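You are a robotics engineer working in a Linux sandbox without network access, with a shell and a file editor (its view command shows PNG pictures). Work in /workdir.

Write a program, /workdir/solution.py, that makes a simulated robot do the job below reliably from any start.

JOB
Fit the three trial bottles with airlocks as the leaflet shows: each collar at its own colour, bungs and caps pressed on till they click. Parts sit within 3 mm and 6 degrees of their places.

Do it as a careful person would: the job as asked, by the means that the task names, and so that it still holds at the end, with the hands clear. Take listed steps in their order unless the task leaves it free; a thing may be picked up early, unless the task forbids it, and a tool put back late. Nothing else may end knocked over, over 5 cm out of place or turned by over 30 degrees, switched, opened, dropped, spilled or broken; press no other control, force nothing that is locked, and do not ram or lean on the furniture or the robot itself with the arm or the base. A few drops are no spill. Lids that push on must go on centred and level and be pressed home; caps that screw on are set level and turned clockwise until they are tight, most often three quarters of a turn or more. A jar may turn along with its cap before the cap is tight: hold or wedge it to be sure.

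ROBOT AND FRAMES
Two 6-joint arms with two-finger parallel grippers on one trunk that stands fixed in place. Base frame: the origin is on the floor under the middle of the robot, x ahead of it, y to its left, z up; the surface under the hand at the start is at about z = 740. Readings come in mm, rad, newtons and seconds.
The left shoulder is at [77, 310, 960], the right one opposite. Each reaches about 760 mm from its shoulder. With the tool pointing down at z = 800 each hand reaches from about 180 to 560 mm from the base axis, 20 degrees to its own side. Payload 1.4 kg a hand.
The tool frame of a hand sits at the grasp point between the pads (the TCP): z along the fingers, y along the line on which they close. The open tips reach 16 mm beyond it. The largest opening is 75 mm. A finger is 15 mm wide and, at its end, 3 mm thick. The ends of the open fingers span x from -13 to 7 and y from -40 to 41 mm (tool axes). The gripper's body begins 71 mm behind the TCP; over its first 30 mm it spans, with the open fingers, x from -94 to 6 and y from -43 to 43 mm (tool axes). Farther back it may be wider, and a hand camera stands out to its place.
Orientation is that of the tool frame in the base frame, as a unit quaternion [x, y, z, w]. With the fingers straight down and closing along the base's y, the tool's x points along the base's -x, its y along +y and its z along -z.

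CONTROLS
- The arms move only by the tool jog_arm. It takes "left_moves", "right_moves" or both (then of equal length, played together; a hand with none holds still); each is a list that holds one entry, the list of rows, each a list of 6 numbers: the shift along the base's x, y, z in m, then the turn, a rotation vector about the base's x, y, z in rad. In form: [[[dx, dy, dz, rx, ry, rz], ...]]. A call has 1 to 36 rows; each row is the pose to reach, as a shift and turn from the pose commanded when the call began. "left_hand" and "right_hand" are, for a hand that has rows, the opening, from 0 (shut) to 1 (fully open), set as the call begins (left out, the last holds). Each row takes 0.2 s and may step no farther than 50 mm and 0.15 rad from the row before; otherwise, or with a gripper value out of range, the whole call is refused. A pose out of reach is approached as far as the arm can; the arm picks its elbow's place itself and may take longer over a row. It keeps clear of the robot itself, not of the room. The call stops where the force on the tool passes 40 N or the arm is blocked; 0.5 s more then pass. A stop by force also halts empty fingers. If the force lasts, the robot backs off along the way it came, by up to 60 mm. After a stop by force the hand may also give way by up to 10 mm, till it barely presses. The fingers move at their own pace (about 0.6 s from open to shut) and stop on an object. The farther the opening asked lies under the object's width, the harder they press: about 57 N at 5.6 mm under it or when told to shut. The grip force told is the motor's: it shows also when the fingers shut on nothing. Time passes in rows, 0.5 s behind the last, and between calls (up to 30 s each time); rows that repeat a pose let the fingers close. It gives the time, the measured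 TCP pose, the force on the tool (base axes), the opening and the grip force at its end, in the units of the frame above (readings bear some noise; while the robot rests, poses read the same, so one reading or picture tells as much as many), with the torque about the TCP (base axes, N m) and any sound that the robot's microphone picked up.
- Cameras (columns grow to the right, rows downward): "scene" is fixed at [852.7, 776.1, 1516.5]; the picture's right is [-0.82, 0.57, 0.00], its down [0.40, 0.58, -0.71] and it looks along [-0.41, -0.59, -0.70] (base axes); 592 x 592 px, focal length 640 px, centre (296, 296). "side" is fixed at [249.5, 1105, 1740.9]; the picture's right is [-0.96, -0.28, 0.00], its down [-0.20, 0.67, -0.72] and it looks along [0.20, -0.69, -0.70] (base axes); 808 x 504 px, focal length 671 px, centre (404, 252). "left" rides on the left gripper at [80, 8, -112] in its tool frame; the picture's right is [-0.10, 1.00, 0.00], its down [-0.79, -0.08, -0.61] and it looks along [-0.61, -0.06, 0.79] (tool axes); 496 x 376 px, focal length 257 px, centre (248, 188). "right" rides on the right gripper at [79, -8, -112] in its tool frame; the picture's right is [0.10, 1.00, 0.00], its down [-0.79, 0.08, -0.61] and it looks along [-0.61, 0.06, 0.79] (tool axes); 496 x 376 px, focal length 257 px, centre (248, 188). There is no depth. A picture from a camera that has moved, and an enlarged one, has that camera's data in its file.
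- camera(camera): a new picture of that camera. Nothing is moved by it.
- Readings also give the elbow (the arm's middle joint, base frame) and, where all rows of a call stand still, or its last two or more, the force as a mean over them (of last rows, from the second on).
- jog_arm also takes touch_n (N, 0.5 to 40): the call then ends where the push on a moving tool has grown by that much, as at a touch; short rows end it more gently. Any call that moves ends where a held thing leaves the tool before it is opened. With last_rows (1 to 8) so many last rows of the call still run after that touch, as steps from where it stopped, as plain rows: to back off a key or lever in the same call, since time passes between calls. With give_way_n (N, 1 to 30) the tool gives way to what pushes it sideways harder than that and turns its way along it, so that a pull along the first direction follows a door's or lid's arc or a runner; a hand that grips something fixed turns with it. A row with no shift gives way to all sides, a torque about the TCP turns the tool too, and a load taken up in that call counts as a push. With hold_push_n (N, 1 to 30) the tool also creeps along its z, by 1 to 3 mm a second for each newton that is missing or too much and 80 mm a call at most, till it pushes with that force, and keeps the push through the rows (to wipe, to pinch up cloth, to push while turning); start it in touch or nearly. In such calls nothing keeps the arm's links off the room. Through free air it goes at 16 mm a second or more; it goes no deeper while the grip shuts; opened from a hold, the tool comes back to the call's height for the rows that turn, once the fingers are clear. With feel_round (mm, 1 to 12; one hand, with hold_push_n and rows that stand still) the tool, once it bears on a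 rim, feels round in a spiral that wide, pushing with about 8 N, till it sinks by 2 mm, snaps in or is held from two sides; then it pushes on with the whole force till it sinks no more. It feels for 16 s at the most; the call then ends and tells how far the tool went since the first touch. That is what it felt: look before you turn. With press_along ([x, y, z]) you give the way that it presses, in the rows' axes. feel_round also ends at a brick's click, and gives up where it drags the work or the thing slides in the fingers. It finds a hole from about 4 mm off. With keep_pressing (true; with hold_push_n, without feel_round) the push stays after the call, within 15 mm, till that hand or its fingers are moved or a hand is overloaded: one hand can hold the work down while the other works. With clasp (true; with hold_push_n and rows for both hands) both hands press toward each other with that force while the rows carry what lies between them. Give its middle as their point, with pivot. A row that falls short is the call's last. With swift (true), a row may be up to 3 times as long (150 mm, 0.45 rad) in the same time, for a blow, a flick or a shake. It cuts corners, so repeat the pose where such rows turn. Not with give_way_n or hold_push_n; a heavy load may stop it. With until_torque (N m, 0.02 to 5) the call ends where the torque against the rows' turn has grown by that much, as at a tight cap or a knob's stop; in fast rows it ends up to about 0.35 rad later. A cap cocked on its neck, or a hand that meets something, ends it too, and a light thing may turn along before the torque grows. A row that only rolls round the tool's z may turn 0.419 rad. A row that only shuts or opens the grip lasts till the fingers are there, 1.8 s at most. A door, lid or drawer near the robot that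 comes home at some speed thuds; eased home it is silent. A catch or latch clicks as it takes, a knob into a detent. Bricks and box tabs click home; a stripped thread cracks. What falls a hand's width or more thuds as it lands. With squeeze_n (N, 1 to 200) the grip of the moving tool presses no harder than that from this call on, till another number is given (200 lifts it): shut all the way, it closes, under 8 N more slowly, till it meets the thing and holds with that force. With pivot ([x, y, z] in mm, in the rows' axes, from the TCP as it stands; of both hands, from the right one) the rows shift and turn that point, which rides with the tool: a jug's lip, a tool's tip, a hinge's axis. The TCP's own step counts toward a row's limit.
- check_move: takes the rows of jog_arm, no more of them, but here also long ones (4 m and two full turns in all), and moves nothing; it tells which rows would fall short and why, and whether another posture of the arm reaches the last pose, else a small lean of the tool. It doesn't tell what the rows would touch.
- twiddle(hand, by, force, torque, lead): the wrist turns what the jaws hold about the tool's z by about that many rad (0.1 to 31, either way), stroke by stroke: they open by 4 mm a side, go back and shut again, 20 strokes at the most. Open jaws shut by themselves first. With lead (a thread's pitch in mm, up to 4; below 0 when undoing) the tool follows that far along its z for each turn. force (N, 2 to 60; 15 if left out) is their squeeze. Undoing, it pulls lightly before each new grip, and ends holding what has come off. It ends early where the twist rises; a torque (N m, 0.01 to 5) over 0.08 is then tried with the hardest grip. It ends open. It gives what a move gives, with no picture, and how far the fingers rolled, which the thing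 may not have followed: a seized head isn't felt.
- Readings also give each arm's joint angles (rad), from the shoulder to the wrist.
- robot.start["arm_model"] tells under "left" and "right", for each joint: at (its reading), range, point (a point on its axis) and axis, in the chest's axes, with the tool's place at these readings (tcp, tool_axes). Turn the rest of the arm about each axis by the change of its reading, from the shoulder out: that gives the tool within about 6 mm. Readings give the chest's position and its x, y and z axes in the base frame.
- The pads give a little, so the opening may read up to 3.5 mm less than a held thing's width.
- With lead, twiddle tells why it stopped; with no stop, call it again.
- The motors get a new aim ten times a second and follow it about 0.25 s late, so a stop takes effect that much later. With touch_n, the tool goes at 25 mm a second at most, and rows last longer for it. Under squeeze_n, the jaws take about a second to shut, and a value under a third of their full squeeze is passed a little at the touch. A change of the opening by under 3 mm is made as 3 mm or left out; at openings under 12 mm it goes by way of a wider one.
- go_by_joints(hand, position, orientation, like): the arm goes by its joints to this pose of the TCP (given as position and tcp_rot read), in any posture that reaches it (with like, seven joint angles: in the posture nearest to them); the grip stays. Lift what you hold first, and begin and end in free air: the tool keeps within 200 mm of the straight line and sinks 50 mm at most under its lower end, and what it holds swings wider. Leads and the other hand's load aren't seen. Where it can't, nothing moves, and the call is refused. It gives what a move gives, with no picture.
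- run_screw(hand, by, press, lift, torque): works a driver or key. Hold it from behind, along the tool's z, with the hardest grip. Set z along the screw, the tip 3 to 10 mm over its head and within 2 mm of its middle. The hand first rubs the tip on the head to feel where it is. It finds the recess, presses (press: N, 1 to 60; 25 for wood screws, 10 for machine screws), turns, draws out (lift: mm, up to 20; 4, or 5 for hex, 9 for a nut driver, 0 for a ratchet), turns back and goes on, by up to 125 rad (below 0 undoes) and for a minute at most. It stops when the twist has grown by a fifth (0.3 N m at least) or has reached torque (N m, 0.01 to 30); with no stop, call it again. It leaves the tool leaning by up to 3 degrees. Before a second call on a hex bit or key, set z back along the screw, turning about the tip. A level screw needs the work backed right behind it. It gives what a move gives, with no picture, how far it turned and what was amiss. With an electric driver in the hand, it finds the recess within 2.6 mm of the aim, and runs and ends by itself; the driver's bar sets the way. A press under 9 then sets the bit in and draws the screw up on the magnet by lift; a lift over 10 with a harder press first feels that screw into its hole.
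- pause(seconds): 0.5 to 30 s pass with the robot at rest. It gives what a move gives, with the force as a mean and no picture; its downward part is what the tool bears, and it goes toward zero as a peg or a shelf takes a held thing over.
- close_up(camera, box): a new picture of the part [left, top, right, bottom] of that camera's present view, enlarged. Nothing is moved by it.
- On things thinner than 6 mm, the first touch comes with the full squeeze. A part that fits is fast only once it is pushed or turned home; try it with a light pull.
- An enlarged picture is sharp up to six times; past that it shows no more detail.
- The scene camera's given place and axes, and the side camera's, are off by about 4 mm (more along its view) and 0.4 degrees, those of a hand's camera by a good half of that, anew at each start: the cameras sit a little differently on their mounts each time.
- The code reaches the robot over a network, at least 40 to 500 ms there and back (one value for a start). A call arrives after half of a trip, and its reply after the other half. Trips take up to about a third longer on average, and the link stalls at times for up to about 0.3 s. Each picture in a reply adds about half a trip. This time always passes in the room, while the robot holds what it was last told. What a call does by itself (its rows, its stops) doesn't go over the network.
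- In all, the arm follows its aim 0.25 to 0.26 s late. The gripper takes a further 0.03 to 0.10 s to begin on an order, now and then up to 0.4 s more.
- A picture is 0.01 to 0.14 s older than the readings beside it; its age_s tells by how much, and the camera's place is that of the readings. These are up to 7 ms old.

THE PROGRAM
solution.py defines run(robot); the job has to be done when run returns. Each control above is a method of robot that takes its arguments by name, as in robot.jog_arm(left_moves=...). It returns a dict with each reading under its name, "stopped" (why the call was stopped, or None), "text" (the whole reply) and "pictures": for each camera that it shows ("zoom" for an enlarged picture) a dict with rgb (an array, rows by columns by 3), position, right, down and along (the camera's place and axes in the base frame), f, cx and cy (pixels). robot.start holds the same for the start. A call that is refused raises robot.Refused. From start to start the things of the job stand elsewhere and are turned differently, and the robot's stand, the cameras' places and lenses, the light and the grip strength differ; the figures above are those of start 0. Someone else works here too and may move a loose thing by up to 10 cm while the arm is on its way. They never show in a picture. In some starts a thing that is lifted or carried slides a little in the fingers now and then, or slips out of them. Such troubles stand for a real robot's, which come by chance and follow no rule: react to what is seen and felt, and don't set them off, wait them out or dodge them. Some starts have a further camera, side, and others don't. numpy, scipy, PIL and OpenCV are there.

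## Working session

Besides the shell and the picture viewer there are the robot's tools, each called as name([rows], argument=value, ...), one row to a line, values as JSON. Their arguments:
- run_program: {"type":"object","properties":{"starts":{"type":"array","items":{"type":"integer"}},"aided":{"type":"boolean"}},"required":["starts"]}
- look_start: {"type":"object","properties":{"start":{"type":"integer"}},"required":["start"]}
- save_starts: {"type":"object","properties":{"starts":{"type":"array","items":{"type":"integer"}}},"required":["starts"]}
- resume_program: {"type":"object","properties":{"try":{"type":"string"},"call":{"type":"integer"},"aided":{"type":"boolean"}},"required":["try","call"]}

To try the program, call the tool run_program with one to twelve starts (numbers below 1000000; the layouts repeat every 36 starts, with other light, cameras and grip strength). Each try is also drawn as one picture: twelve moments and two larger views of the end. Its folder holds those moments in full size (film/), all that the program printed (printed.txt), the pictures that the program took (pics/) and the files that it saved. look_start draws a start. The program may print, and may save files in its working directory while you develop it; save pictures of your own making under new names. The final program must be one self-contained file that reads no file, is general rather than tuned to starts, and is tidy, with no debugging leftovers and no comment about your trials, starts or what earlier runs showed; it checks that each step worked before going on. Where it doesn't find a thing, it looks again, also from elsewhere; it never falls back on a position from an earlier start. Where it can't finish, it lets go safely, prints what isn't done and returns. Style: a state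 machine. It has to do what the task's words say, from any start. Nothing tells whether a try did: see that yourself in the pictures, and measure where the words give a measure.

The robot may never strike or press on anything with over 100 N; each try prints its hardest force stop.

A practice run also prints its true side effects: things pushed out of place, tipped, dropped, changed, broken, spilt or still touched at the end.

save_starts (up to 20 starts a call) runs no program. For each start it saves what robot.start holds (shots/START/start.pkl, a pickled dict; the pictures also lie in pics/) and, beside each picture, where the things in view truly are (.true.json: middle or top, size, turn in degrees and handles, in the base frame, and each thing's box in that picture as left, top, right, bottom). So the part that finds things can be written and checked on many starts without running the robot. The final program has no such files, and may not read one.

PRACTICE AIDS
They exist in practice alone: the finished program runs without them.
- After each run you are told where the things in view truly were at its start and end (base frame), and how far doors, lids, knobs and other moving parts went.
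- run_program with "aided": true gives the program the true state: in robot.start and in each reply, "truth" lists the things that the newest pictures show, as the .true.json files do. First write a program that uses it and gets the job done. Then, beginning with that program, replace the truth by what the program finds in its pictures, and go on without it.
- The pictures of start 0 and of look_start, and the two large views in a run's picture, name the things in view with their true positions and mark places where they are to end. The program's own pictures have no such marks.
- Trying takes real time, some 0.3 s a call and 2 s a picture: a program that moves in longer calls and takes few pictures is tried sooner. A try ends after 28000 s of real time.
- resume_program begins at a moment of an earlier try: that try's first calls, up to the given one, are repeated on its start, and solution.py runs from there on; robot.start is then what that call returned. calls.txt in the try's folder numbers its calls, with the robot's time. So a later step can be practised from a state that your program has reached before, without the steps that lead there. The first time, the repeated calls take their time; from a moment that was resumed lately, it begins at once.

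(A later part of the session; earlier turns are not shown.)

```bash
cd /workdir; cat src/75_looking.py; cat src/55_bench.py; cat src/20_shapes.py
```

```text
# ---------------------------------------------------------------------------------------------
# Close looks at the work in hand
# ---------------------------------------------------------------------------------------------

OFFSETS = 0.9 * np.arange(-15, 16)


def pinched(part):
    """A part in the tool's frame, centred and set straight as flat fingers do it."""
    across = part.axis[1]
    lean = np.cross(part.axis, np.sign(across) * EY if abs(across) > 0.8 else unit(part.axis * [1, 0, 1]))
    return part.at(nudge(part.pose, np.r_[-part.place[1] * EY, lean]))


def as_seen(arm):
    """The held part where it is now, flattened as much as the fingers' opening shows."""
    load = arm.load()
    if load.kind == "bung" and abs(arm.held.axis[1]) < 0.5:
        full = 2 * (BUNG.radius if arm.held_width > 2 * PLUG_RADIUS + 1 else PLUG_RADIUS)
        load.shape = Squashed(BUNG, arm.held.pose[1, :3], np.clip((arm.width + 0.7) / full, 0.5, 1))
    return load


def in_fingers(arm, shifts, turn_about_y):
    """A prior on a held part: it may slide between the fingers and turn about their line."""
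    return leeway((shifts, 0.4, shifts), np.array([0.7 * DEG, turn_about_y, 0.7 * DEG]), arm.pose())


def regard(arm, view, others=(), margin=0.0):
    """Find how the held part sits in the fingers; True if it has slid, which has to fit better by a margin."""
    load, tool = as_seen(arm), arm.pose()
    pivot, towards = tool @ shift(10 * UP), unit(view.eye - load.place)
    guesses = [load.at(shift(nearer * towards) @ pivot @ turn(EY, angle) @ inverse(pivot) @ load.pose)
               for angle in np.array([0, -7, 7, -15, 15, -26, 26]) * DEG for nearer in (0, -4, 4)]
    guesses += [guess.at(shift(-sunk * UP) @ guess.pose) for guess in guesses[:15:3]
                for sunk in np.arange(9, 0.6 * load.shape.bound + 4, 9)]
    coarse = view.around(load.place, 1.5 * load.shape.bound + 20, 45 / load.shape.bound)
    guesses = sorted((coarse.slide(guess, 9, others) for guess in guesses), key=lambda guess: -guess.score)[:3]
    guesses = [load] + [load.at(tool @ pinched(guess.at(inverse(tool) @ guess.pose)).pose) for guess in guesses]
    fits = [fit(guess, in_fingers(arm, 3, 6 * DEG), [view], (2, 1.5, 1, 1, 0.7, 0.5), others) for guess in guesses]
    seen = max(fits, key=lambda seen: merit(seen) - 0.006 * min(norm(seen.thing.place - load.place), 9))
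    kept = fit(load, in_fingers(arm, 0.7, 1.5 * DEG), [view], (1, 0.7, 0.5), others)
    slid = merit(seen) > merit(kept) + margin
    if slid:
        arm.held = arm.held.at(inverse(tool) @ seen.thing.pose)
    return slid


def sight_loose(rig, arm, thing, lenience):
    """A loose part as it truly lies. A small difference is put down to the arm's error."""
    others = solid(other for other in rig.bench.things() if other is not thing)
    seen = look_closely(thing, rig.views(arm, thing.corners, 22), others, thing.place[2] + arm.trim[2])
    found = grounded(seen.thing, others)
    sunk = arm.trim[2] + found.place[2] - seen.thing.place[2]
    if merit(seen) * lenience < PARTS[thing.kind].there or abs(sunk) > 15 * lenience:
        raise Lost(thing, "is not where it was")
    moved = (found.place - thing.place) * [1, 1, 0]
    if norm(moved) < 10:
        found = found.at(shift(-moved) @ found.pose)
    arm.trim = arm.trim + found.place - seen.thing.place
    return Thing(found.kind, found.shape, found.pose)


def footing(bench, job):
    """A job's base in one with all that stays put round it, and the things that may hide them."""
    base = bench.base(*job)
    firm = [thing for (kind, colour), thing in bench.fitted.items()
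            if colour == job[1] and kind not in (job[0], "bell")] or [base]
    others = [thing for thing in (bench.stand, *bench.fitted.values())
              if thing not in firm and thing is not bench.fitted.get(job)]
    return as_one(firm, base), others


def as_one(things, lead):
    """Things joined into one, with the kind and pose of the leading one."""
    return Thing(lead.kind, Stack([thing.at(inverse(lead.pose) @ thing.pose) for thing in things]), lead.pose)


def shifted(way, *things):
    return [thing.at(shift(way) @ thing.pose) for thing in things]


def fit_on_base(starts, prior, views):
    """The best Fits of a part and its base together, from starts of (part, base, *others)."""
    return max((fit_together([part, base], [prior, leeway(2.5, 0.7 * DEG)], views, (2, 1.5, 1, 0.7, 0.5), others)
                for part, base, *others in starts), key=lambda fits: fits[0].match + fits[1].match)


def views_of_seat(rig, arm, job, part):
    """Views of a part, its seat and the bottle's shoulder."""
    return rig.views(arm, np.vstack([part.corners, part.at(rig.bench.seat(*job)).corners,
                                     circle_points(rig.bench.seat("bottle", job[1])[:3, 3] + 10 * UP, 26, 9)[0]]), 9)


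def sight_base(rig, arm, job):
    """Fit the held part and its base together, and trim the arm by it; returns the seat's pose."""
    base, others = footing(rig.bench, job)
    views = views_of_seat(rig, arm, job, arm.load())
    arm.held = pinched(arm.held)
    loads, starts = [as_seen(arm)], []
    if regard(arm, views[0], others + [base], 0.07):
        loads.append(as_seen(arm))
    for load in loads:
        spread = (3 if arm.trim.any() else 5) + 2 * (load.shape is BODY)
        way = best_offset(load, base, grid(OFFSETS, OFFSETS, OFFSETS[5:-5]), spread, views, others)
        sight = unit(load.place - views[0].eye)
        nearer = 0.5 * (way @ sight) * sight
        starts.append(shifted(-nearer, load) + shifted(way - nearer, base, *others))
        if norm(way) > 1:
            starts.append([load, base, *others])
    load, base = fit_on_base(starts, in_fingers(arm, 1.5, 3 * DEG), views)
    arm.held = arm.held.at(inverse(arm.pose()) @ load.thing.pose)
    if foot_sign(load.thing, views, others + [base.thing] * (job[0] == "body")) < -0.15:
        arm.held = flipped(arm.held)
        raise Hitch(f"the {job[0]} is upside down")
    if base.match < 0.2 and base.seen > 500:
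        raise Hitch(f"the {base.thing.kind} for the {job[0]} is not where it was")
    seat = rig.bench.seat_on(base.thing.pose, job)
    error = rig.bench.seat(*job)[:3, 3] - seat[:3, 3]
    arm.trim = arm.trim + error
    return shift(error) @ seat


def sight_seated(rig, arm, job):
    """Fit a part that has been let go together with its base; returns its Fit and the seat's pose."""
    (base, others), part = footing(rig.bench, job), rig.bench.fitted[job]
    views = views_of_seat(rig, arm, job, part)
    views[0].doubt, ways = 4.0, grid(OFFSETS[9:-9], OFFSETS[9:-9], np.arange(-2, PARTS[job[0]].depth + 3))
    way, starts = best_offset(base, part, ways, 7, views, others), []
    coarse = views[0].around(part.place - 20 * UP, 90, 1.6)
    for guess in [part] + shifted(way, part) * bool(norm(way) > 1):
        starts.append(shifted(coarse.slide(as_one([guess, base], guess), 9, others).place - guess.place,
                              guess, base, *others))
    views[0].doubt = 0.05
    part, base = fit_on_base(starts, leeway(3, 4 * DEG), views)
    return part, rig.bench.seat_on(base.thing.pose, job)
# ---------------------------------------------------------------------------------------------
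# The bench: where things are, and what is done
# ---------------------------------------------------------------------------------------------

class Bench:
    """What is known of the things on the table."""

    def __init__(self):
        self.trunk, self.furniture, self.stand = TRUNK, UNSURVEYED, None
        self.loose, self.fitted, self.unsure = [], {}, []

    def things(self):
        if self.furniture is UNSURVEYED:
            return UNSURVEYED
        return self.furniture + [self.stand] + list(self.fitted.values()) + self.loose

    def obstacles(self):
        return self.trunk + [TABLE] + self.things()

    def seat(self, kind, colour):
        """The pose in which a part belongs on the bottle of this colour."""
        if kind == "stand":
            return self.stand.pose @ shift(WELLS[colour])
        return self.seat(PARTS[kind].base, colour) @ shift(PARTS[kind].rise * UP)

    def base(self, kind, colour):
        return self.stand if kind == "bottle" else self.fitted[PARTS[kind].base, colour]

    def seat_on(self, pose, job):
        """The seat for a job, given the pose in which its base is seen."""
        return pose @ inverse(self.base(*job).pose) @ self.seat(*job)

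    def mark_fitted(self, kind, colour):
        self.fitted[kind, colour] = Thing(kind, PARTS[kind].shape, self.seat(kind, colour))

    def take_in(self, found):
        """Note parts that were found: as fitted if they just sit in a seat that is due, else as loose."""
        for thing in found:
            jobs = [job for job in self.due() if job[0] == thing.kind and not PARTS[thing.kind].clicks
                    and norm(thing.place - self.seat(*job)[:3, 3]) < 6 and thing.axis[2] > np.cos(8 * DEG)]
            if jobs:
                self.mark_fitted(*jobs[0])
            else:
                self.loose.append(thing)

    def follow_stand(self, views):
        """Move the stand, with all that is on it, if these views show it somewhere else."""
        carried = {job: thing.at(inverse(self.stand.pose) @ thing.pose) for job, thing in self.fitted.items()}
        views = [view for view in views if view.shows(self.stand.corners).mean() > 0.6]
        for guess, view in itertools.product((self.stand, None), views):
            seen = find_stand(view, guess, carried=carried.values())
            if seen is not None:
                stand = on_table(seen.thing, view)
                if norm(stand.corners - self.stand.corners).max() > 10:
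                    self.stand = stand
                    self.fitted = {job: thing.at(stand.pose @ thing.pose) for job, thing in carried.items()}
                return

    def unfitted(self):
        return [job for step in LEAFLET_STEPS for job in step if job not in self.fitted]

    def due(self):
        """What is left of the first leaflet step that isn't finished."""
        step = next((step for step in LEAFLET_STEPS if not set(step) <= set(self.fitted)), [])
        return [job for job in step if job not in self.fitted]

    def bounds(self):
        """The corners of the area where parts may lie."""
        front = self.furniture[5].place - [170, 0, 0]
        return np.array([front[0], front[1] - 1000]), np.array([front[0] + 560, front[1] + 90])

    def free_spots(self, without, count=9):
        """Level places with room round them, spread over the boards and the table between."""
        boards = self.furniture[:2]
        corners = np.vstack([board.corners for board in boards])
        outline = cv2.convexHull(np.float32(corners[:, :2]))
        spots = grid(*(np.arange(corners[:, k].min(), corners[:, k].max(), 15) for k in (0, 1)), [TABLE_TOP])
        spots = spots[[cv2.pointPolygonTest(outline, tuple(spot[:2]), True) > 25 for spot in spots]]
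        inside = np.max([(board.shape.corners.max(0) - abs(apply(inverse(board.pose), spots)))[:, :2].min(1)
                         for board in boards], axis=0)
        spots[:, 2] += 10 * (inside > 0)
        others = [thing for thing in self.things() if thing.kind != "board" and thing is not without]
        room = np.minimum(abs(inside) + 8, clearance((spots + 10 * UP)[:, None], 0, others, 70.0))
        chosen = []
        while len(chosen) < count and room.max() > without.shape.radius + 12:
            chosen.append(spots[room.argmax()])
            room[norm(spots - chosen[-1]) < 65] = 0
        return chosen
# ---------------------------------------------------------------------------------------------
# The shapes of the parts, the furniture and the robot
# ---------------------------------------------------------------------------------------------

TABLE_TOP = 740.0
WELLS = {"red": np.array([-84.0, 4, 15]), "yellow": np.array([0.0, 4, 15]),
         "green": np.array([84.0, 4, 15])}
LABELS = {colour: well - [0, 37.8, 0] for colour, well in WELLS.items()}


def stand_markings(step):
    return ([circle_points(well, 26.95, step) for well in WELLS.values()]
            + [rectangle_points(label, 28.15, 7.65, step) for label in LABELS.values()])


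STAND = box((-128, 128), (-44, 44), (-15, 15), stand_markings)

BOTTLE = Lathe([(0, 0), (24, 0), (25.9, 2.3), (25.9, 71), (24.8, 76), (21.1, 79.1), (14.1, 80.2),
                (14.05, 94.4), (14.8, 95.1), (14.9, 98.9), (14.1, 100), (11.65, 100),
                (11.1, 98.9), (11, 80), (0, 80)])
COLLAR = Lathe([(15.6, 0), (21, 0), (21, 10.1), (20.2, 11), (16.75, 11), (15.55, 9.75)])
PLUG_RADIUS = 10.7
BUNG = Lathe([(4.75, 0), (9.1, 0), (10.65, 2.5), (PLUG_RADIUS, 14), (16.2, 14), (17, 14.8), (17, 24),
              (16, 25), (6.3, 25), (4.8, 23.4)])
BODY = Lathe([(0, 0), (3.2, 0), (4.5, 1.6), (4.5, 21.2), (15.35, 21.2), (15.6, 22.2), (15.6, 62), (15.1, 63), (14, 63),
              (14, 23.5), (6.1, 23.5), (6.1, 50), (4.7, 51.9), (0, 51.9)], translucent=True, crease=40 * DEG)
STEM = Lathe([(0, 0), (3.2, 0), (4.5, 1.6), (4.5, 18), (0, 18)])
BELL = Lathe([(7.5, 0), (10.35, 0), (10.4, 24.3), (9.5, 25.5), (0, 25.5), (0, 23.5), (7.5, 23.5)])
CAP = Lathe([(16.5, 0), (19, 0), (18.95, 9.85), (18, 11), (0, 11), (0, 9), (16.5, 9)])


@dataclass
class Part:
    """A kind of part: how it looks and lies, where it is gripped, and how it is fitted."""
    shape: Lathe
    colour: str
    area: float          # of its colour in a picture, in square mm
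    tilts: tuple         # at which it may be found, in degrees
    sure: float          # the edge match from which on it counts as found
    there: float         # the same for a close look at where it should be
    bands: tuple         # to grip: (radius, from height, to height, heights of the grip, depths)
    base: str            # the part that it is fitted to
    rise: float          # of its middle over that part's
    depth: float         # from first entering to its seat
    rests: tuple = (0,)  # tilts at which it can be put down
    aim: float = 1.2     # how exactly it has to be held over its seat
    drop: float = 0.0    # the way that it falls into its seat
    near: float = 4.5    # how near to that it has to be to be let go
    clicks: bool = False
    fine: bool = True    # whether fitting it takes the other hand's camera too
    squeeze: float = 10  # in N, for carrying it


FLAT = ((4, 7), (7, 10, 12, 13.5, 15))
PARTS = {
    "bottle": Part(BOTTLE, "amber", 2500, (0, 72, 92), 0.4, 0.27,
                   ((25.9, 3, 71, (20, 38, 50, 62), (0,)), (14.9, 94, 100, (95,), (4, 9))),
                   "stand", 30, 20, rests=(0, 90), fine=False, squeeze=30),
    **{f"{colour} collar": Part(COLLAR, colour, 600, (0, 25), 0.45, 0.45, ((21, 0, 10.5, *FLAT),),
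                                "bottle", 35.5, 20, fine=False) for colour in WELLS},
    "bung": Part(BUNG, "white", 300, (0, 62, 90, 180), 0.47, 0.42,
                 ((17, 14.5, 24.5, (19.5,), (3, 7, 10, 13)), (PLUG_RADIUS, 2.5, 14, (4, 7), (7, 10, 13))),
                 "bottle", 50, 12.5, rests=(0, 62, 90), near=6, clicks=True),
    "body": Part(BODY, "clear", 1100, (0, 65, 90, 180), 0.28, 0.24,
                 ((15.9, 21, 63, (26, 40, 53), (3, 10)), (4.5, 2, 20, (7,), (9, 13))),
                 "bung", 22.3, 21.7, rests=(90,), near=7),
    "bell": Part(BELL, "white", 300, (0, 90, 180), 0.47, 0.42, ((10.4, 0, 24.5, (8, 14, 20, 22.5), (7, 11, 13.5)),),
                 "body", 10.1, 34.2, rests=(0, 90), drop=22, near=4),
    "cap": Part(CAP, "blue", 1000, (0, 25, 180), 0.45, 0.45, ((19, 0, 10.5, *FLAT),),
                "body", 28.9, 8.1, rests=(0, 90), aim=0.8, clicks=True)}
LEAFLET_STEPS = [[(f"{colour} collar" if name == "collar" else name, colour) for colour in WELLS]
                 for name in ("bottle", "collar", "bung", "body", "bell", "cap")]

LEFT_BOARD, RIGHT_BOARD = box((-125, 125), (-120, 120), (-5, 5)), box((-125, 125), (-110, 110), (-5, 5))
RACK = box((-25, 25), (-100, 100), (-15, 15))
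RACK_ON_BOARD = shift([75, 0, 20])

LEAFLET_FACE = shift(2 * UP) @ turn(EY, -60 * DEG)


def leaflet_markings(step):
    lines = ([[(x, -203, 0), (x, 203, 0)] for x in (96, 184, 271)]
             + [[(8, y, 0), (271, y, 0)] for y in (-68, 68)])
    panel = rectangle_points(np.array([46, -137, 0]), 21, 62, step)
    return [line_points(*apply(LEAFLET_FACE, line), step) for line in lines] + [
        (apply(LEAFLET_FACE, panel[0]), panel[1] @ LEAFLET_FACE[:3, :3].T)]


LEAFLET = Block([corner for y in (-210, 210) for corner in (
    *apply(LEAFLET_FACE, [(0, y, 0), (297, y, 0)]), (0, y, 0), (150, y, 0))], leaflet_markings)

# The other kit's things, with their middles as seen from the foot of its orange ring.
OTHER_KIT = [(Lathe([(0, 0), (21, 0), (21, 14), (28, 26), (28, 50), (0, 50)]), (-86, 0, 25)),
             (Lathe([(18, 0), (29, 0), (29, 14), (18, 14)]), (0, 0, 7)),
             (Lathe([(0, 0), (42, 0), (42, 70), (28, 88), (28, 100), (0, 100)], True), (100, -10, 50)),
             (Lathe([(0, 0), (21, 0), (21, 32), (0, 32)]), (190, 5, 16)),
             (Lathe([(0, 0), (30, 0), (30, 6), (9, 6), (9, 20), (0, 20)]), (279, -5, 10)),
             (box((-210, 210), (-200, 200), (0, 1)), (80, 245, 0)), (LEAFLET, (325, 255, 0))]

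# A finger's outline in the tool's frame, as (x, z, thickness): its tip, then its root.
FINGER = ([(-7, 16, 2.7), (6.5, 16, 2.7), (-22, -2, 6), (-30, -12, 7.5), (6.5, -12, 7.5)],
          [(-30, -12, 7.5), (6.5, -12, 7.5), (-62, -38, 19), (-95, -55, 26), (6.5, -55, 26)])
FINGER_BLOCKS = {side: [Block([(x, side * y, z) for x, z, thick in piece for y in (0, thick)])
                        for piece in FINGER] for side in (-1, 1)}
OPEN_FINGERS = Wire([[(x, side * y, z) for x, y, z in chain] for side in (-1, 1) for chain in (
    [(6.4, 40.1, 12.05), (6.4, 44.35, -11.95), (6.4, 59.4, -47.95)],
    [(-9.3, 37.5, 10.05), (-20.5, 37.5, -3.95), (-31.6, 37.5, -21.95)],
    [(6.4, 38.2, 13.65), (6.4, 39.3, 13.65)])])
FINGER_BALLS = np.array([(x, radius, z, radius) for z, radius, xs in (
    (14.5, 1.5, (-6, -0.5, 4.7)), (10, 2, (-10, -3, 4.5)), (4, 2.6, (-14, -5, 4)),
    (-4, 3.4, (-20, -8.5, 3)), (-14, 4.8, (-28, -13, 1.5)), (-26, 7.2, (-38, -19, -0.5)),
    (-40, 10.5, (-52, -28, -4)), (-54, 13, (-84, -58, -32, -6))) for x in xs])
HAND_BALLS = np.array([(x, y, -73, 18) for x in (-82, -57, -32, -7) for y in (-29, 0, 29)]
                      + [(-44, 0, z, 33) for z in (-105, -135, -165)]
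                      + [(x, 0, -122, 12) for x in (5, 28, 51)], float)
CAMERA_BALL = np.array([86, 8, -122, 21.0])
WRIST_BALLS = np.array([(-45, 0, 0, 36), (-78, 0, 0, 36), (-40, 0, -45, 36), (0, 0, -74, 46)], float)
FOREARM_BALLS = np.array([(-60 * min(z / 60, 1), 0, z, 45) for z in (0, 50, 100, 150, 200)], float)
UPPER_ARM_BALLS = np.array([(0, 0, z, 50) for z in (0, 66, 132, 198)], float)
OPEN = 75.0


def region(kind, xs, ys, zs):
    """An upright box given by its bounds in the base frame."""
    middle = np.mean([xs, ys, zs], axis=1)
    return Thing(kind, box(*(np.array([xs, ys, zs]) - middle[:, None])), shift(middle))


TRUNK = [region("trunk", (-80, 176), (-430, 430), (818, 870)),
         region("trunk", (-85, -5), (-40, 40), (870, 1700)),
         region("trunk", (-10, 135), (230, 370), (870, 940)),
         region("trunk", (-10, 135), (-370, -230), (870, 940))]
TABLE = region("table", (100, 1100), (-700, 1400), (700, TABLE_TOP))
UNSURVEYED = [region("unknown", (150, 1100), (-700, 1400), (700, 865)),
              region("unknown", (620, 1100), (-200, 1400), (700, 1150))]
```

```bash
cd /workdir; cat src/30_vision.py; cat dev/t_body.py
```

```text
# ---------------------------------------------------------------------------------------------
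# Pictures, and fitting solids to their edges
# ---------------------------------------------------------------------------------------------

def camera_pose(picture):
    axes = np.array([picture["right"], picture["down"], picture["along"]], float).T
    return shift(picture["position"]) @ turn(Rotation.from_matrix(axes).as_rotvec())


def sample(image, pixels):
    """Values of an image at pixel positions of any shape; zero outside it."""
    flat = (pixels.reshape(-1, 2) - 0.5).astype(np.float32)
    grid = np.pad(flat, ((0, 256 - len(flat) % 256), (0, 0))).reshape(-1, 256, 2)
    values = cv2.remap(image, grid, None, cv2.INTER_LINEAR)
    return values.reshape((-1,) + image.shape[2:])[:len(flat)].reshape(
        pixels.shape[:-1] + image.shape[2:])


class View:
    """A picture, its camera's pose, how well that is known, and the robot's parts before it."""

    def __init__(self, picture, pose):
        self.rgb, self.focal = picture["rgb"], picture["f"]
        self.centre = np.array([picture["cx"], picture["cy"]], float)
        self.size = np.array(self.rgb.shape[1::-1])
        self.picture, self.pose = picture, pose
        self.doubt, self.screens, self.marks = 1.0, [], None

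    @property
    def eye(self):
        return self.pose[:3, 3]

    def project(self, points):
        local = (points - self.eye) @ self.pose[:3, :3]
        return self.centre + self.focal * local[..., :2] / np.maximum(local[..., 2:], 1e-3)

    def ray(self, pixels):
        local = (np.asarray(pixels, float) - self.centre) / self.focal
        return unit(local @ self.pose[:3, :2].T + self.pose[:3, 2])

    def on_level(self, pixels, height):
        ray = self.ray(pixels)
        return self.eye + ray * (height - self.eye[2]) / np.minimum(ray[..., 2:], -1e-3)

    def scale(self, point):
        """Pixels per mm at a point."""
        return self.focal / max((point - self.eye) @ self.pose[:3, 2], 1.0)

    def shows(self, points, others=(), border=3):
        pixels = self.project(points)
        shown = ((pixels > border) & (pixels < self.size - border)).all(-1)
        shown &= (points - self.eye) @ self.pose[:3, 2] > 0
        for thing in itertools.chain(self.screens, others):
            towards = thing.place - self.eye
            if (norm(np.cross(unit(points - self.eye), towards)) < thing.shape.bound).any():
                shown &= ~thing.hides(points, self.eye)
        return shown

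    def outline(self, thing, step, others=()):
        """A thing's visible edges: their points, pixels, normals, and weights that are less where they crowd."""
        points, tangents = thing.edges(self.eye, step)
        shown = self.shows(points, others)
        points, pixels = points[shown], self.project(points[shown])
        along = unit(self.project(points + 0.1 * tangents[shown]) - pixels)
        crowding = KDTree(pixels).query_ball_point(pixels, 1.3 * step * self.scale(thing.place), return_length=True)
        return points, pixels, along[:, ::-1] * [-1, 1], 3 / np.maximum(crowding, 3)

    @cached_property
    def smooth(self):
        return cv2.GaussianBlur(self.rgb.astype(np.float32), (0, 0), 0.9)

    @cached_property
    def tensor(self):
        """Colour gradient as (cos, sin) of its doubled angle times its square, and the square."""
        dx, dy = (cv2.Sobel(self.smooth, cv2.CV_32F, k, 1 - k, scale=1 / 8) for k in (1, 0))
        return np.dstack([(dx * dx - dy * dy).sum(2), 2 * (dx * dy).sum(2),
                          (dx * dx + dy * dy).sum(2)])

    @cached_property
    def faint(self):
        """The squared gradient at which an edge begins to stand out from the grain."""
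        return max(8 * float(np.percentile(self.tensor[::3, ::3, 2], 35)), 3.0)

    @cached_property
    def directions(self):
        """Edge direction as a doubled angle, of length 1 on clear edges and 0 on blank ground."""
        return self.tensor[..., :2] / (self.tensor[..., 2:] + self.faint)

    @cached_property
    def hsv(self):
        """Hue in degrees, saturation from 0 to 1, and value, each as an image."""
        return cv2.split(cv2.cvtColor(self.smooth, cv2.COLOR_RGB2HSV))

    @cached_property
    def tint(self):
        """How far each pixel's colour leans to that of the clear plastic, whatever its brightness."""
        return np.clip(np.log(self.smooth + 25) @ np.float32([-1, 1.5, -0.5]), -0.06, 0.17)

    def contrast(self, thing, slides, others=()):
        """How much more tinted a translucent thing is than what is beside it (-1 to 1), when slid by pixels."""
        inside, outside = apply(thing.pose, thing.shape.flanks(apply(inverse(thing.pose), self.eye)))
        shown = self.shows(inside, others) & self.shows(outside, others)
        inside, outside = (sample(self.tint, self.project(points[shown]) + slides[:, None])
                           for points in (inside, outside))
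        return np.clip((inside - outside) / 0.08, -1, 1).sum(1) / (shown.sum() + 5)

    def around(self, place, radius, scale, marks=None):
        """The part of the view round a place, shrunk to at most `scale` pixels per mm."""
        middle, half = self.project(place), 1.15 * radius * self.scale(place)
        low = np.clip(middle - half, 0, self.size - 16).astype(int)
        high = np.clip(middle + half, low + 16, self.size).astype(int)
        factor = min(scale / self.scale(place), 1.0)

        def cut(image):
            return cv2.resize(image[low[1]:high[1], low[0]:high[0]], None, fx=factor, fy=factor,
                              interpolation=cv2.INTER_AREA)

        cx, cy = (self.centre - low) * factor
        part = View({"rgb": cut(self.rgb), "f": self.focal * factor, "cx": cx, "cy": cy}, self.pose)
        part.doubt, part.screens, part.faint = self.doubt, self.screens, self.faint
        part.marks = None if marks is None else cut(marks.astype(np.float32))
        return part

    def agreement(self, thing, slides, others=(), even=False):
        """How well a thing's outline, and its fill with any marks, agree when slid by pixels.

        With `even`, edges of a rare direction weigh more, and a short outline counts for less.
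        """
        _, pixels, normals, weights = self.outline(thing, 3 * thing.shape.step, others)
        found = sample(self.directions, pixels + slides[:, None]).reshape(len(slides), -1)
        wanted, few = doubled(normals), 15 if even else 5
        weights = evened(even * wanted, weights, few)
        scores = found @ (wanted * weights[:, None]).ravel().astype(np.float32) / (weights.sum() + few)
        if thing.shape in (BODY, STEM):
            scores += 0.4 * self.contrast(thing, slides, others)
        if self.marks is not None:
            fill = self.project(apply(thing.pose, thing.shape.fill))
            scores += 0.4 * sample(self.marks, fill + slides[:, None]).mean(1)
        return scores

    def slide(self, thing, radius, others=()):
        """The thing slid across the line of sight to where it agrees best, and scored."""
        scale = self.scale(thing.place)
        slides = square(int(radius * scale))
        scores = self.agreement(thing, slides, others)
        moved = shift(self.pose[:3, :2] @ slides[scores.argmax()] / scale) @ thing.pose
        return Thing(thing.kind, thing.shape, moved, float(scores.max()))

    def find_edges(self, pixels, normals, reach):
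        """How far along each normal the likeliest edge lies, and how clear it is (0 to 1)."""
        steps = np.linspace(-reach - 1, reach + 1, 4 * int(min(reach, 10)) + 9)
        tensor = sample(self.tensor, pixels[:, None] + steps[:, None] * normals[:, None])
        across = (tensor[..., :2] * doubled(normals)[:, None]).sum(2)
        strength = np.maximum(across + tensor[..., 2], 0) ** 0.5
        clear = np.clip(across / (tensor[..., 2] + self.faint), 0, 1)
        left, middle, right = strength[:, :-2], strength[:, 1:-1], strength[:, 2:]
        merit = ((middle > left) & (middle >= right)) * clear[:, 1:-1] * middle ** 0.3
        merit = merit * np.exp(-(steps[1:-1] / reach) ** 2)
        best = (np.arange(len(pixels)), merit.argmax(1))
        bend = np.minimum(left[best] - 2 * middle[best] + right[best], -1e-6)
        fine = np.clip((left[best] - right[best]) / (2 * bend), -1, 1) * (steps[1] - steps[0])
        return steps[1:-1][best[1]] + fine, clear[:, 1:-1][best] * (merit[best] > 0)


def square(half):
    steps = np.arange(-half, half + 1)
    return np.stack(np.meshgrid(steps, steps), -1).reshape(-1, 2)


def doubled(normals):
    return np.stack([normals[..., 0] ** 2 - normals[..., 1] ** 2,
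                     2 * normals[..., 0] * normals[..., 1]], -1)


def evened(directions, weights, few):
    """The weights of edge points, raised for rare directions (doubled angles) and lowered for common ones."""
    return weights / (1 + directions @ (weights @ directions) / (weights.sum() + few))


@dataclass
class Fit:
    """A fitted thing, the share of its visible edges that were found (a body's tint counts too), and their length."""
    thing: Thing
    match: float
    seen: float
    covariance: np.ndarray


def edge_equations(thing, view, middle, slack, reach, others):
    """One equation for each edge point, in the thing's twist and the picture's slide, swell and roll."""
    points, pixels, normals, weights = view.outline(thing, thing.shape.step, others)
    scale, outward = view.scale(middle), pixels - view.project(middle)
    modes = np.stack([0 * outward + [scale, 0], 0 * outward + [0, scale], outward, outward[:, ::-1] * [-1, 1]], 1)
    sliding, pixels = (modes * normals[:, None]).sum(2), pixels + slack @ modes
    window, noise = max(reach * scale, 1.5), max(0.5, 0.15 * scale)
    gaps, clear = view.find_edges(pixels, normals, window)
    depth, sight = (points - view.eye) @ view.pose[:3, 2], ((pixels - view.centre) * normals).sum(1)
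    push = np.c_[normals * view.focal, -sight] @ view.pose[:3, :3].T / depth[:, None]
    slopes = np.c_[push, np.cross(points - thing.place, push), sliding]
    widths = np.full(len(points), max(0.4 * window / noise, 1.2))
    return slopes / noise, gaps / noise, clear, widths, evened(doubled(normals), weights, 25)


def leeway(shifts, turns, frame=np.eye(4)):
    """A prior on a twist: how far a thing may shift and turn, along and about a frame's axes."""
    axes = frame[:3, :3]
    return block_diag(*(axes / np.square(spread) @ axes.T for spread in (shifts, turns)))


def first_slack(things, view, others):
    """The slide (mm) within a view's doubt that best lays the things on their edges; no swell or roll."""
    if view.doubt < 1.5:
        return np.zeros(4)
    bound = max(norm(thing.place - things[0].place) + thing.shape.bound for thing in things)
    coarse = view.around(things[0].place, bound + 2 * view.doubt, np.clip(60 / things[0].shape.bound, 0.6, 1.8))
    scale = coarse.scale(things[0].place)
    slides = square(int(2 * view.doubt * scale))
    scores = np.mean([coarse.agreement(thing, slides, others) for thing in things], axis=0)
    return np.r_[slides[np.argmax(scores - 0.02 * (norm(slides) / scale / view.doubt) ** 2)] / scale, 0, 0]


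def fit_together(things, leeways, views, reaches, others=()):
    """Move things till their edges lie on those in the pictures; returns a Fit for each.

    reaches: how far to look for edges (mm), round by round. Each picture may slide by its doubt
    and swell and roll a little, for all things alike, so that their relative places come out better than
    the cameras' poses are known.
    """
    anchors, count = things, 6 * len(things)
    doubts = [view.doubt * np.array([1, 1, 0.002, 0.002]) + [0, 0, 0.003, 0] for view in views]
    prior = block_diag(*leeways, np.diag(np.ravel(doubts) ** -2))
    slack = np.array([first_slack(things, view, others) for view in views])
    for reach in reaches:
        equations = []
        for (i, thing), (k, view) in itertools.product(enumerate(things), enumerate(views)):
            screens = list(others) + things[:i] + things[i + 1:]
            slopes, *rest = edge_equations(thing, view, anchors[0].place, slack[k], reach, screens)
            rows = np.zeros((len(slopes), len(prior)))
            rows[:, np.r_[6 * i:6 * i + 6, count + 4 * k:count + 4 * k + 4]] = slopes
            equations.append((rows, *rest, np.full(len(rows), i)))
        rows, gaps, weights, widths, shares, owners = map(np.concatenate, zip(*equations))
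        state = np.concatenate([twist_between(anchor.pose, thing.pose)
                                for anchor, thing in zip(anchors, things)] + [slack.ravel()])
        change = np.zeros(len(prior))
        for _ in range(4):
            trust = weights / (1 + ((gaps - rows @ change) / widths) ** 2) ** 2
            hessian = rows.T @ (rows * trust[:, None]) / 4 + prior
            change = np.linalg.solve(hessian, rows.T @ (trust * gaps) / 4 - prior @ state)
        things = [thing.at(nudge(thing.pose, change[6 * i:6 * i + 6])) for i, thing in enumerate(things)]
        slack = slack + change[count:].reshape(-1, 4)
    found, covariance = np.sqrt(weights) * (abs(gaps - rows @ change) < 1.5), np.linalg.inv(hessian)
    fits = []
    for i, thing in enumerate(things):
        own, block = owners == i, slice(6 * i, 6 * i + 6)
        match = found[own] @ shares[own] / max(shares[own].sum(), 1)
        if thing.shape is BODY:
            screens = list(others) + things[:i] + things[i + 1:]
            match += 0.35 * np.mean([view.contrast(thing, slide[None] * view.scale(thing.place), screens) - 0.3
                                     for view, slide in zip(views, slack[:, :2])])
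        fits.append(Fit(thing, match, own.sum() * thing.shape.step, covariance[block, block]))
    return fits


def fit(thing, prior, views, reaches, others=()):
    return fit_together([thing], [prior], views, reaches, others)[0]


def best_fit(guesses, views, radius, prior, reaches, others=(), count=4):
    """Slide each guess over the first view, fit the likeliest to all, and return the best."""
    coarse = views[0].around(guesses[0].place, guesses[0].shape.bound + 1.5 * radius, 0.7)
    slid = sorted((coarse.slide(guess, radius, others) for guess in guesses), key=lambda thing: -thing.score)
    return max((fit(thing, prior, views, reaches, others) for thing in slid[:count]),
               key=lambda seen: seen.match)


def best_shift(thing, shifts, views, others=()):
    """The thing shifted by the one of these vectors that most views bear out, and scored."""
    scores = np.zeros(len(shifts))
    for view in views:
        slack = square(int(round(view.doubt * view.scale(thing.place) * 0.7)))
        slides = view.project(thing.place + shifts)[:, None] - view.project(thing.place) + slack
        scores += view.agreement(thing, slides.reshape(-1, 2), others).reshape(len(shifts), -1).max(1)
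    return Thing(thing.kind, thing.shape, shift(shifts[scores.argmax()]) @ thing.pose, scores.max())


def best_offset(anchor, thing, ways, spread, views, others):
    """The one of these shifts of a thing against an anchor that the views together bear out best."""
    middle = max(anchor.place, thing.place, key=lambda place: place[2]) - 25 * UP
    scores = -0.02 * (norm(ways) / spread) ** 2
    for view in views:
        coarse = view.around(middle, 90, 1.6)
        scale, slides = coarse.scale(middle), coarse.project(middle + ways) - coarse.project(middle)
        slack, half = int(2.2 * view.doubt * scale), int(abs(slides).max()) + 1
        on_anchor = coarse.agreement(anchor, square(slack), [*others, thing], even=True)
        on_anchor -= 0.02 * (norm(square(slack)) / scale / view.doubt) ** 2
        on_thing = coarse.agreement(thing, square(slack + half), [*others, anchor], even=True)
        windows = sliding_window_view(on_thing.reshape(2 * (slack + half) + 1, -1), (2 * slack + 1,) * 2)
        both = (windows + on_anchor.reshape(windows.shape[2:])).max((2, 3))
        scores += sample(both, slides + half + 0.5)
    return ways[scores.argmax()]
"""Perturbed re-runs of logged body sightings."""
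from drive import *
import glob,types
class FA:
    def __init__(s,tool,load,width): s.tool=tool;s.held=load.at(inverse(tool)@load.pose);s.trim=np.zeros(3);s.width=s.held_width=width
    def pose(s): return s.tool
    def load(s): return s.held.at(s.tool@s.held.pose)
def tool_of(V,load):
    f=[t for t in V[0].screens if t.kind=='finger'];g=min((f[:4],f[4:]),key=lambda g:norm(g[0].place-load.place))
    p=g[0].pose.copy();p[:3,3]=(g[0].place+g[3].place)/2;return p,norm(g[0].place-g[3].place)
def cases(kind,runs,pats=('align','insert')):
    return sorted(f for r in runs for p in pats for f in glob.glob('/workdir/runs/%s*/ov/*_%s_%s.pkl'%(r,p,kind)))
def trial(f,rng,sig=4.,keep=None):
    th,F,V,O=unpickle(f);T=pickle.load(open(f[:-3]+'tru','rb'))
    load,base=F[0].thing,F[1].thing
    if not all(T): return
    true=np.array(T[0]['centre'])-T[1]['centre']
    tool,w=tool_of(V,load);d=rng.normal(0,sig,3).clip(-8,8);e=rng.normal(0,[1.2,0,1.2])
    arm=FA(tool,load.at(nudge(load.pose,np.r_[tool[:3,:3]@e,rng.normal(0,1.5*DEG)*tool[:3,1]])),w)
    O=shifted(base.place-th[1].place+d,*O);base=shifted(d,base)[0]
    for v in V[1:]:
        v.pose=shift(d*rng.uniform(0,1))@v.pose
    got=[];fb=lib.fit_on_base
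    lib.footing=lambda b,j:(base,O);lib.views_of_seat=lambda *a:V
    def hook(*a): got.append(fb(*a));return got[-1]
    lib.fit_on_base=hook
    B=types.SimpleNamespace(seat_on=lambda p,j:p,seat=lambda *j:base.pose);h=''
    try: lib.sight_base(types.SimpleNamespace(bench=B),arm,(load.kind,'red'))
    except Hitch as x: h=str(x)
    lib.fit_on_base=fb;a,b=got[-1]
    if keep is not None: keep+=[got[-1],V,O]
    return a.thing.place-b.thing.place-true,merit(a),merit(b),len(V),h,F[0].thing.place-F[1].thing.place-true
def bench(name,files,sig=4.):
    R=[];t0=time.process_time()
    for i,f in enumerate(files):
        r=trial(f,np.random.default_rng(i),sig)
        if r is None: continue
        R.append(r)
        if norm(r[0][:2])>3 or r[4]: print('   ',f.split('/')[3][:12],f.split('/')[-1][:4],r[0],'m %.2f %.2f v%d'%r[1:4],r[4],'was',r[5])
    E=np.array([r[0] for r in R]);x=norm(E[:,:2])
    print(name,len(R),'xy',np.percentile(x,[50,90,97]).round(2).tolist(),'>3:',(x>3).sum(),'z %.2f+-%.2f'%(E[:,2].mean(),E[:,2].std()),'merit',np.percentile([r[1] for r in R],[0,5,50]).round(2).tolist(),'%.0fs'%(time.process_time()-t0),flush=True)
if __name__=='__main__':
    fs=cases('body',['040','041','042','044']);print(len(fs))
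    bench('base',fs[::2]+fs[-1:]*3)
```

```bash
cd /workdir; cat src/70_rig.py; cat src/60_planning.py | head -5; ls runs/044_start79/ov | grep body | head -60; grep -n "body" runs/044_start79/out.txt | tail -60 | cut -c1-220
```

```text
# ---------------------------------------------------------------------------------------------
# The two arms and the scene camera, working together
# ---------------------------------------------------------------------------------------------

class Rig:
    """Moves the arms about among the things on the bench, and takes pictures of them."""

    def __init__(self, robot, bench):
        self.bench = bench
        self.arms = [Arm(robot, "left"), Arm(robot, "right")]
        self.scene, self.watcher = Camera(robot, "scene"), None

    def other(self, arm):
        return self.arms[arm is self.arms[0]]

    def space(self, arm):
        return Space(arm, self.bench.obstacles() + [self.other(arm).bulk()])

    def move(self, arm, joints):
        """Take an arm to these joint angles by a free way."""
        for _ in range(2):
            space = self.space(arm)
            way = space.path(arm.joints, joints, 20) or space.path(arm.joints, joints, 9)
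            if way is None:
                raise Hitch(f"the {arm.name} arm has no free way")
            if arm.go(way):
                return
        raise Hitch(f"the {arm.name} arm was stopped on its way")

    def bring(self, arm, pose):
        """Take an arm's tool to a pose by a free way, with the other arm parked."""
        self.park(self.other(arm))
        self.move(arm, arm.solve(pose)[0])

    def withdraw(self, arm):
        """Draw a hand away from whatever it is near, by the straight way that gains most room."""
        space, pose = self.space(arm), arm.pose()
        if space.gaps(arm.joints[None])[0] < 15 or arm.adrift:
            back = -pose[:3, 2]
            ways = np.array([shift(np.outer((10, 25, 40), way)) @ pose for way in (back, UP, unit(back + UP))])
            joints, room = arm.solve(ways)
            merits = [space.gaps(way).sum() for way in joints] - 1000 * (room.min(1) < 0)
            arm.glide(ways[merits.argmax(), -1], 8)

    def lower(self, arm):
        """Lower a hand till it, or what it holds, is about to touch something."""
        poses = shift(-np.arange(0, 450, 3)[:, None] * UP) @ arm.pose()
        free = np.cumprod(self.space(arm).gaps(arm.solve(poses)[0]) > 1)
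        arm.glide(poses[max(free.sum() - 1, 0)], 8)

    def park(self, arm):
        home = np.array([arm.side * 1.0, -0.2, 1.75, 1.2, 0, 0])
        self.watcher = None
        if travel(arm.joints, home) > 30:
            self.move(arm, home)

    def screens(self, camera):
        """The parts of the robot that may stand before a camera."""
        return (self.bench.trunk + [arm.bulk() for arm in self.arms if arm is not camera]
                + [finger for arm in self.arms for finger in arm.fingers()])

    def shoot(self, camera, points=None, border=0.0):
        """A view of these points (or the whole picture); None if they are out of its sight."""
        window = None if points is None else camera.window(points, border)
        if window is None and points is not None:
            return None
        view = camera.take(window)
        view.doubt, view.screens = 4.0 if camera is self.scene else 4.5, self.screens(camera)
        return view

    def views(self, arm, points, border):
        """A hand's view of these points, which sets the frame, and those of other cameras that see them."""
        own = self.shoot(arm, points, border)
        if own is None:
            raise Hitch(f"the work is out of the {arm.name} hand's sight")
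        own.doubt = 0.05
        cameras = [camera for camera in (self.watcher,) if camera not in (None, arm)]
        if self.scene.present().shows(points, self.screens(self.scene)).mean() > (0.6 if cameras else 0.2):
            cameras.append(self.scene)
        others = [self.shoot(camera, points, border + 6) for camera in cameras]
        return [own] + [view for view in others if view is not None]

    def watch(self, arm, points):
        """Bring the other hand to where it sees these points across this hand's line of sight."""
        watcher, sight = self.other(arm), unit(points.mean(0) - arm.present().eye)
        backed = arm.bulk(arm.solve(arm.pose() @ shift(-50 * UP))[0])
        space = Space(watcher, self.bench.obstacles() + [arm.bulk(), backed])
        joints, shown, _ = space.viewpoints(points, (190, 240, 300, 380), np.array([35, 50, 62, 74, 84]) * DEG, 42)
        rays = points.mean(0) - (watcher.pose(joints) @ watcher.mount)[:, :3, 3]
        lever = np.cross(unit(rays), sight)[:, 2] if abs(sight[2]) < 0.8 else norm(np.cross(unit(rays), sight))
        merits = 2 * shown + 1.5 * abs(lever) - norm(rays) / 600 - travel(watcher.joints, joints) / 4000
        merits += space.gaps(joints, 45.0) / 60
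        for best in np.argsort(-merits)[:3]:
            way = self.space(watcher).path(watcher.joints, joints[best], 25)
            if shown[best] > 0.5 and way is not None and watcher.go(way):
                self.watcher = watcher
                return

    def sight_stand(self, camera, lean):
        """Fit the stand in a new picture, sought afresh if the camera may lean; or (None, None)."""
        stand = self.bench.stand
        view = self.shoot(camera, stand.corners, 15 + 450 * lean)
        if view is None:
            return None, None
        view.doubt = 0.01
        return view, find_stand(view, None if lean else stand, lean)

    def pin_stand(self):
        """Find the stand, in the scene picture or else from a hand, and pin the world to it."""
        tries = [(self.scene, None)] + [(arm, x) for x in (380, 520) for arm in self.arms]
        for camera, x in tries:
            if x is not None:
                self.face(camera, grid((x - 100, x + 100), (50, 300), [TABLE_TOP]))
            view = self.shoot(camera)
            seen = find_stand(view, None, 0 if x is None else 6 * DEG)
            if seen is not None:
                self.bench.stand = on_table(seen.thing, view)
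                return
            if x is not None:
                self.park(camera)
        raise Hitch("the stand was not found")

    def calibrate_scene(self):
        view, seen = self.sight_stand(self.scene, 0.0)
        if seen is not None:
            self.scene.learn(view, seen, self.bench.stand)

    def calibrate(self, arm):
        """Learn an arm's errors by looking at the stand from postures far apart."""
        joints, shown, _ = self.space(arm).viewpoints(
            self.bench.stand.corners * [1, 1, 0] + (TABLE_TOP + 32) * UP,
            (250, 330, 410, 500), np.array([10, 25, 40, 52, 62]) * DEG)
        usable, merit = shown >= min(0.5, shown.max()), 8 * shown - travel(arm.joints, joints) / 300
        nearest = np.full(len(joints), np.inf)
        for _ in range(11):
            chosen = joints[merit.argmax()]
            nearest = np.minimum(nearest, norm((joints - chosen) * [1, 1, 1, 1, 1.3, 0.6]))
            merit = nearest * (usable + 0.01)
            try:
                self.move(arm, chosen)
            except Hitch:
                continue
            if arm.mount is arm.told_mount and not arm.check_mount():
                continue
            known = len(arm.sightings)
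            view, seen = self.sight_stand(arm, (6 if known == 0 else 3 if known < 3 else 0) * DEG)
            if seen is not None:
                arm.learn(view, seen, self.bench.stand)
            if len(arm.sightings) >= 7:
                break
        if len(arm.sightings) < 3:
            raise Hitch(f"the {arm.name} hand could not see the stand")

    def face(self, arm, points, distances=(340, 400, 460, 540), anew=False):
        """Bring a hand's camera to where it shows these points best: from above, or anew from any side."""
        joints, shown, slant = self.space(arm).viewpoints(points, distances, np.array([5, 15, 25, 35, 45]) * DEG)
        if not len(joints):
            raise Hitch(f"the {arm.name} hand has no place to look from")
        sides = unit((arm.pose(joints) @ arm.mount)[:, :3, 3] - points.mean(0))
        liked = 0.6 * anew * turn(UP, RANDOM.uniform(0, 2 * np.pi))[:3, 0]
        self.move(arm, joints[np.argmax(shown - 0.35 * slant + sides @ liked - travel(arm.joints, joints) / 8000)])

    def sweep(self, arm, anew):
        """Pictures of an arm's side of the table, strip by strip."""
        middle, views = (470 if arm.side > 0 else -110) - anew * arm.side * RANDOM.uniform(0, 110), []
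        for x in (290, 470, 650):
            tiles = [grid((x - 90, x + 90), (y - 95, y + 95), [TABLE_TOP + 45])
                     for y in middle + np.array([-190, 0, 190])]
            try:
                self.face(arm, np.vstack(tiles), anew=anew)
            except Hitch:
                continue
            views += [self.shoot(arm, tile, 20) for tile in tiles] + [self.shoot(arm)]
        self.park(arm)
        return [view for view in views if view is not None]

    def overview(self):
        """Pictures of the table from the scene camera."""
        views = [self.shoot(self.scene, grid((x - 140, x + 140), (y - 180, y + 180), [TABLE_TOP + 20]))
                 for x in (330, 600) for y in (-160, 190, 540)] + [self.shoot(self.scene)]
        return [view for view in views if view is not None]
# ---------------------------------------------------------------------------------------------
# Paths and viewpoints
# ---------------------------------------------------------------------------------------------

JOINT_LEVERS = np.array([450, 420, 330, 230, 170, 110])
0390_approach_body.jpg
0390_approach_body.pkl
0390_approach_body.tru
0401_align_body.jpg
0401_align_body.pkl
0401_align_body.tru
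0404_align_body.jpg
0404_align_body.pkl
0404_align_body.tru
0407_align_body.jpg
0407_align_body.pkl
0407_align_body.tru
0410_insert_body.jpg
0410_insert_body.pkl
0410_insert_body.tru
0414_align_body.jpg
0414_align_body.pkl
0414_align_body.tru
0417_align_body.jpg
0417_align_body.pkl
0417_align_body.tru
0420_align_body.jpg
0420_align_body.pkl
0420_align_body.tru
0423_insert_body.jpg
0423_insert_body.pkl
0423_insert_body.tru
0426_insert_body.jpg
0426_insert_body.pkl
0426_insert_body.tru
0432_check_body.jpg
0432_check_body.pkl
0432_check_body.tru
0437_approach_body.jpg
0437_approach_body.pkl
0437_approach_body.tru
0451_align_body.jpg
0451_align_body.pkl
0451_align_body.tru
0454_align_body.jpg
0454_align_body.pkl
0454_align_body.tru
0457_insert_body.jpg
0457_insert_body.pkl
0457_insert_body.tru
0460_insert_body.jpg
0460_insert_body.pkl
0460_insert_body.tru
0466_check_body.jpg
0466_check_body.pkl
0466_check_body.tru
0471_approach_body.jpg
0471_approach_body.pkl
0471_approach_body.tru
0484_align_body.jpg
0484_align_body.pkl
0484_align_body.tru
3:    found 31 bottle [622 530 800] t0 0.56; bottle [630 342 800] t0 0.59; bottle [656 451 800] t0 0.53; red collar [537 463 756] t0 0.58; yellow collar [517 374 756] t0 0.64; green collar [546 551 756] t0 0.61; bell [45
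299:    route body [ 522.2 -184.2  781.3] t0 right cost 5.1 slant 45 tilt 44 back 67 trim [0. 0. 0.] -> ('body', 'green')
301:    fit 390 v2 body m0.44/1384 d [ 4.3  3.  -2.2  0.3 -1.3  1.3]
302:    route body [ 522.2 -184.2  781.4] t0 right cost 5.7 slant 45 tilt 45 back 67 trim [-4.3 -3.   2.3] -> ('body', 'green')
310:    regard 396 body d [ 3.3  0.2 -3.6 -0.2  6.7  0.3]
313:    regard 401 body d [-2.3 -0.2  1.3 -0.3 -8.2  0.3]
314:    fit 401 v2 body m0.52/1053 bung m0.54/1357 rel [-1.6  1.7 41. ] 5.3deg base [ 0.4 -0.1 -0.3]
315:    fit 404 v2 body m0.50/1059 bung m0.56/1572 rel [-2.5  0.6 31.1] 0.3deg base [ 0.7 -1.6 -0. ]
316:    fit 407 v2 body m0.48/1050 bung m0.56/1585 rel [-0.8  0.1 28. ] 0.1deg base [ 0.4 -0.2  0.2]
319:    regard 410 body d [-0.8  0.2  0.1 -0.3  9.3  0.3]
320:    fit 410 v2 body m0.50/1027 bung m0.51/1579 rel [ 0.9  1.8 21.7] 8.2deg base [-0.1  0.6 -1.5]
324:    fit 414 v2 body m0.51/1028 bung m0.51/1621 rel [-2.  -0.9 23.9] 10.1deg base [-0.1  0.2  1.3]
325:    fit 417 v2 body m0.58/1036 bung m0.52/1548 rel [-2.1 -0.5 27.6] 1.4deg base [ 1.  -0.5 -0.3]
326:    fit 420 v2 body m0.54/1028 bung m0.52/1518 rel [ 0.3  0.9 28.5] 0.4deg base [ 0.2 -0.1  0.4]
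329:    fit 423 v2 body m0.52/962 bung m0.49/1602 rel [ 0.8  1.1 12.8] 0.4deg base [ 0.3  0.4 -0.3]
331:    regard 426 body d [-2.2  0.4  2.6 -0.  -0.1  0. ]
332:    fit 426 v2 body m0.46/915 bung m0.48/1535 rel [0.8 0.9 1.9] 0.3deg base [-0.1 -0.3  0.2]
338:    fit 432 v3 body m0.44/1563 bung m0.52/2227 rel [ 0.2  0.5 -0.2] 0.2deg base [-0.1  0.6  1.3]
340:    route body [ 672.5 -229.7  771.5] t0 right cost 7.3 slant 54 tilt 54 back 73 trim [0. 0. 0.] -> ('body', 'yellow')
342:    fit 437 v2 body m0.41/1451 d [ 1.8  3.9 -0.4  0.2 -0.1  9.3]
343:    route body [ 672.5 -229.7  771.5] t0 right cost 7.9 slant 54 tilt 54 back 73 trim [-1.8 -3.9  0.4] -> ('body', 'yellow')
353:    regard 445 body d [-0.2  0.4 -2.  -0.8 -0.3  1.1]
356:    regard 451 body d [-0.4  1.   3.8 -0.1 -3.5  0.1]
357:    fit 451 v3 body m0.49/1184 bung m0.57/2113 rel [ 1.4  0.6 41.2] 2.8deg base [ 1.2 -0.1 -1.4] ERR [-0.8  0.3  2.5] tilt 2
358:    fit 454 v2 body m0.52/1040 bung m0.54/1551 rel [-0.4 -0.4 28.3] 0.8deg base [-0.6 -0.9  0.9] ERR [-0.7  0.6  0.6] tilt 1
361:    fit 457 v2 body m0.48/965 bung m0.50/1603 rel [ 0.3 -0.3 14.1] 1.0deg base [ 0.3  0.5 -0.1] ERR [-0.   0.6  1.4] tilt 1
363:    fit 460 v2 body m0.55/931 bung m0.42/1574 rel [1.2 0.  3.7] 1.2deg base [ 1.2  1.2 -0.5] ERR [0. 1. 2.] tilt 1
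369:    fit 466 v3 body m0.45/1693 bung m0.40/2155 rel [ 0.4 -0.5  0.2] 1.7deg base [-0.9  2.9  1.2] ERR [0.1 0.1 0.5] tilt 0
371:    route body [ 683.3 -183.1  771.5] t0 right cost 11.0 slant 64 tilt 65 back 58 trim [0. 0. 0.] -> ('body', 'red')
373:    fit 471 v2 body m0.46/1390 d [ 4.8  5.6  0.5  0.3 -0.9  1.4]
374:    route body [ 683.3 -183.1  771.5] t0 right cost 11.4 slant 65 tilt 65 back 58 trim [-4.8 -5.6 -0.4] -> ('body', 'red')
383:    regard 478 body d [ 0.9  0.7 -3.3 -0.4 -0.6  0.8]
386:    fit 484 v3 body m0.20/1401 bung m0.57/1815 rel [-3.1  0.1 36.4] 0.5deg base [-0.7 -3.6  1.6] ERR [ 2.8  3.  -0.3] tilt 2
387:## Trying again: the body is upside down.
391:    regard 485 body d [-0.8  0.5  1.3  0.2 -0.1 -0.5]
392:## Trying again: the body sits badly in the grip.
396:    regard 486 body d [ 0.9 -0.  -4.8 -0.2  0.2  0.3]
397:## Trying again: the body sits badly in the grip.
401:    regard 487 body d [ 1.  -0.1 -1.1 -0.1 -0.5  0.2]
402:## Trying again: the body sits badly in the grip.
406:    regard 488 body d [0. 0. 0. 0. 0. 0.]
407:## Trying again: the body sits badly in the grip.
411:    regard 489 body d [ 0.2 -0.1 -0.1 -0.1 -0.2  0.3]
412:## Trying again: the body sits badly in the grip.
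416:    regard 490 body d [0. 0. 0. 0. 0. 0.]
417:## Trying again: the body sits badly in the grip.
421:    regard 491 body d [-0.  -0.2  0.1 -0.1 -0.1  0.1]
422:## Trying again: the body sits badly in the grip.
426:    regard 492 body d [0. 0. 0. 0. 0. 0.]
427:## Trying again: the body sits badly in the grip.
431:    regard 493 body d [ 0.1  0.   0.   0.   0.  -0.1]
432:## Trying again: the body sits badly in the grip.
436:    regard 494 body d [0. 0. 0. 0. 0. 0.]
437:## Trying again: the body sits badly in the grip.
441:    regard 495 body d [0. 0. 0. 0. 0. 0.]
442:## Trying again: the body sits badly in the grip.
444:## Not done: the body at the red label.
```

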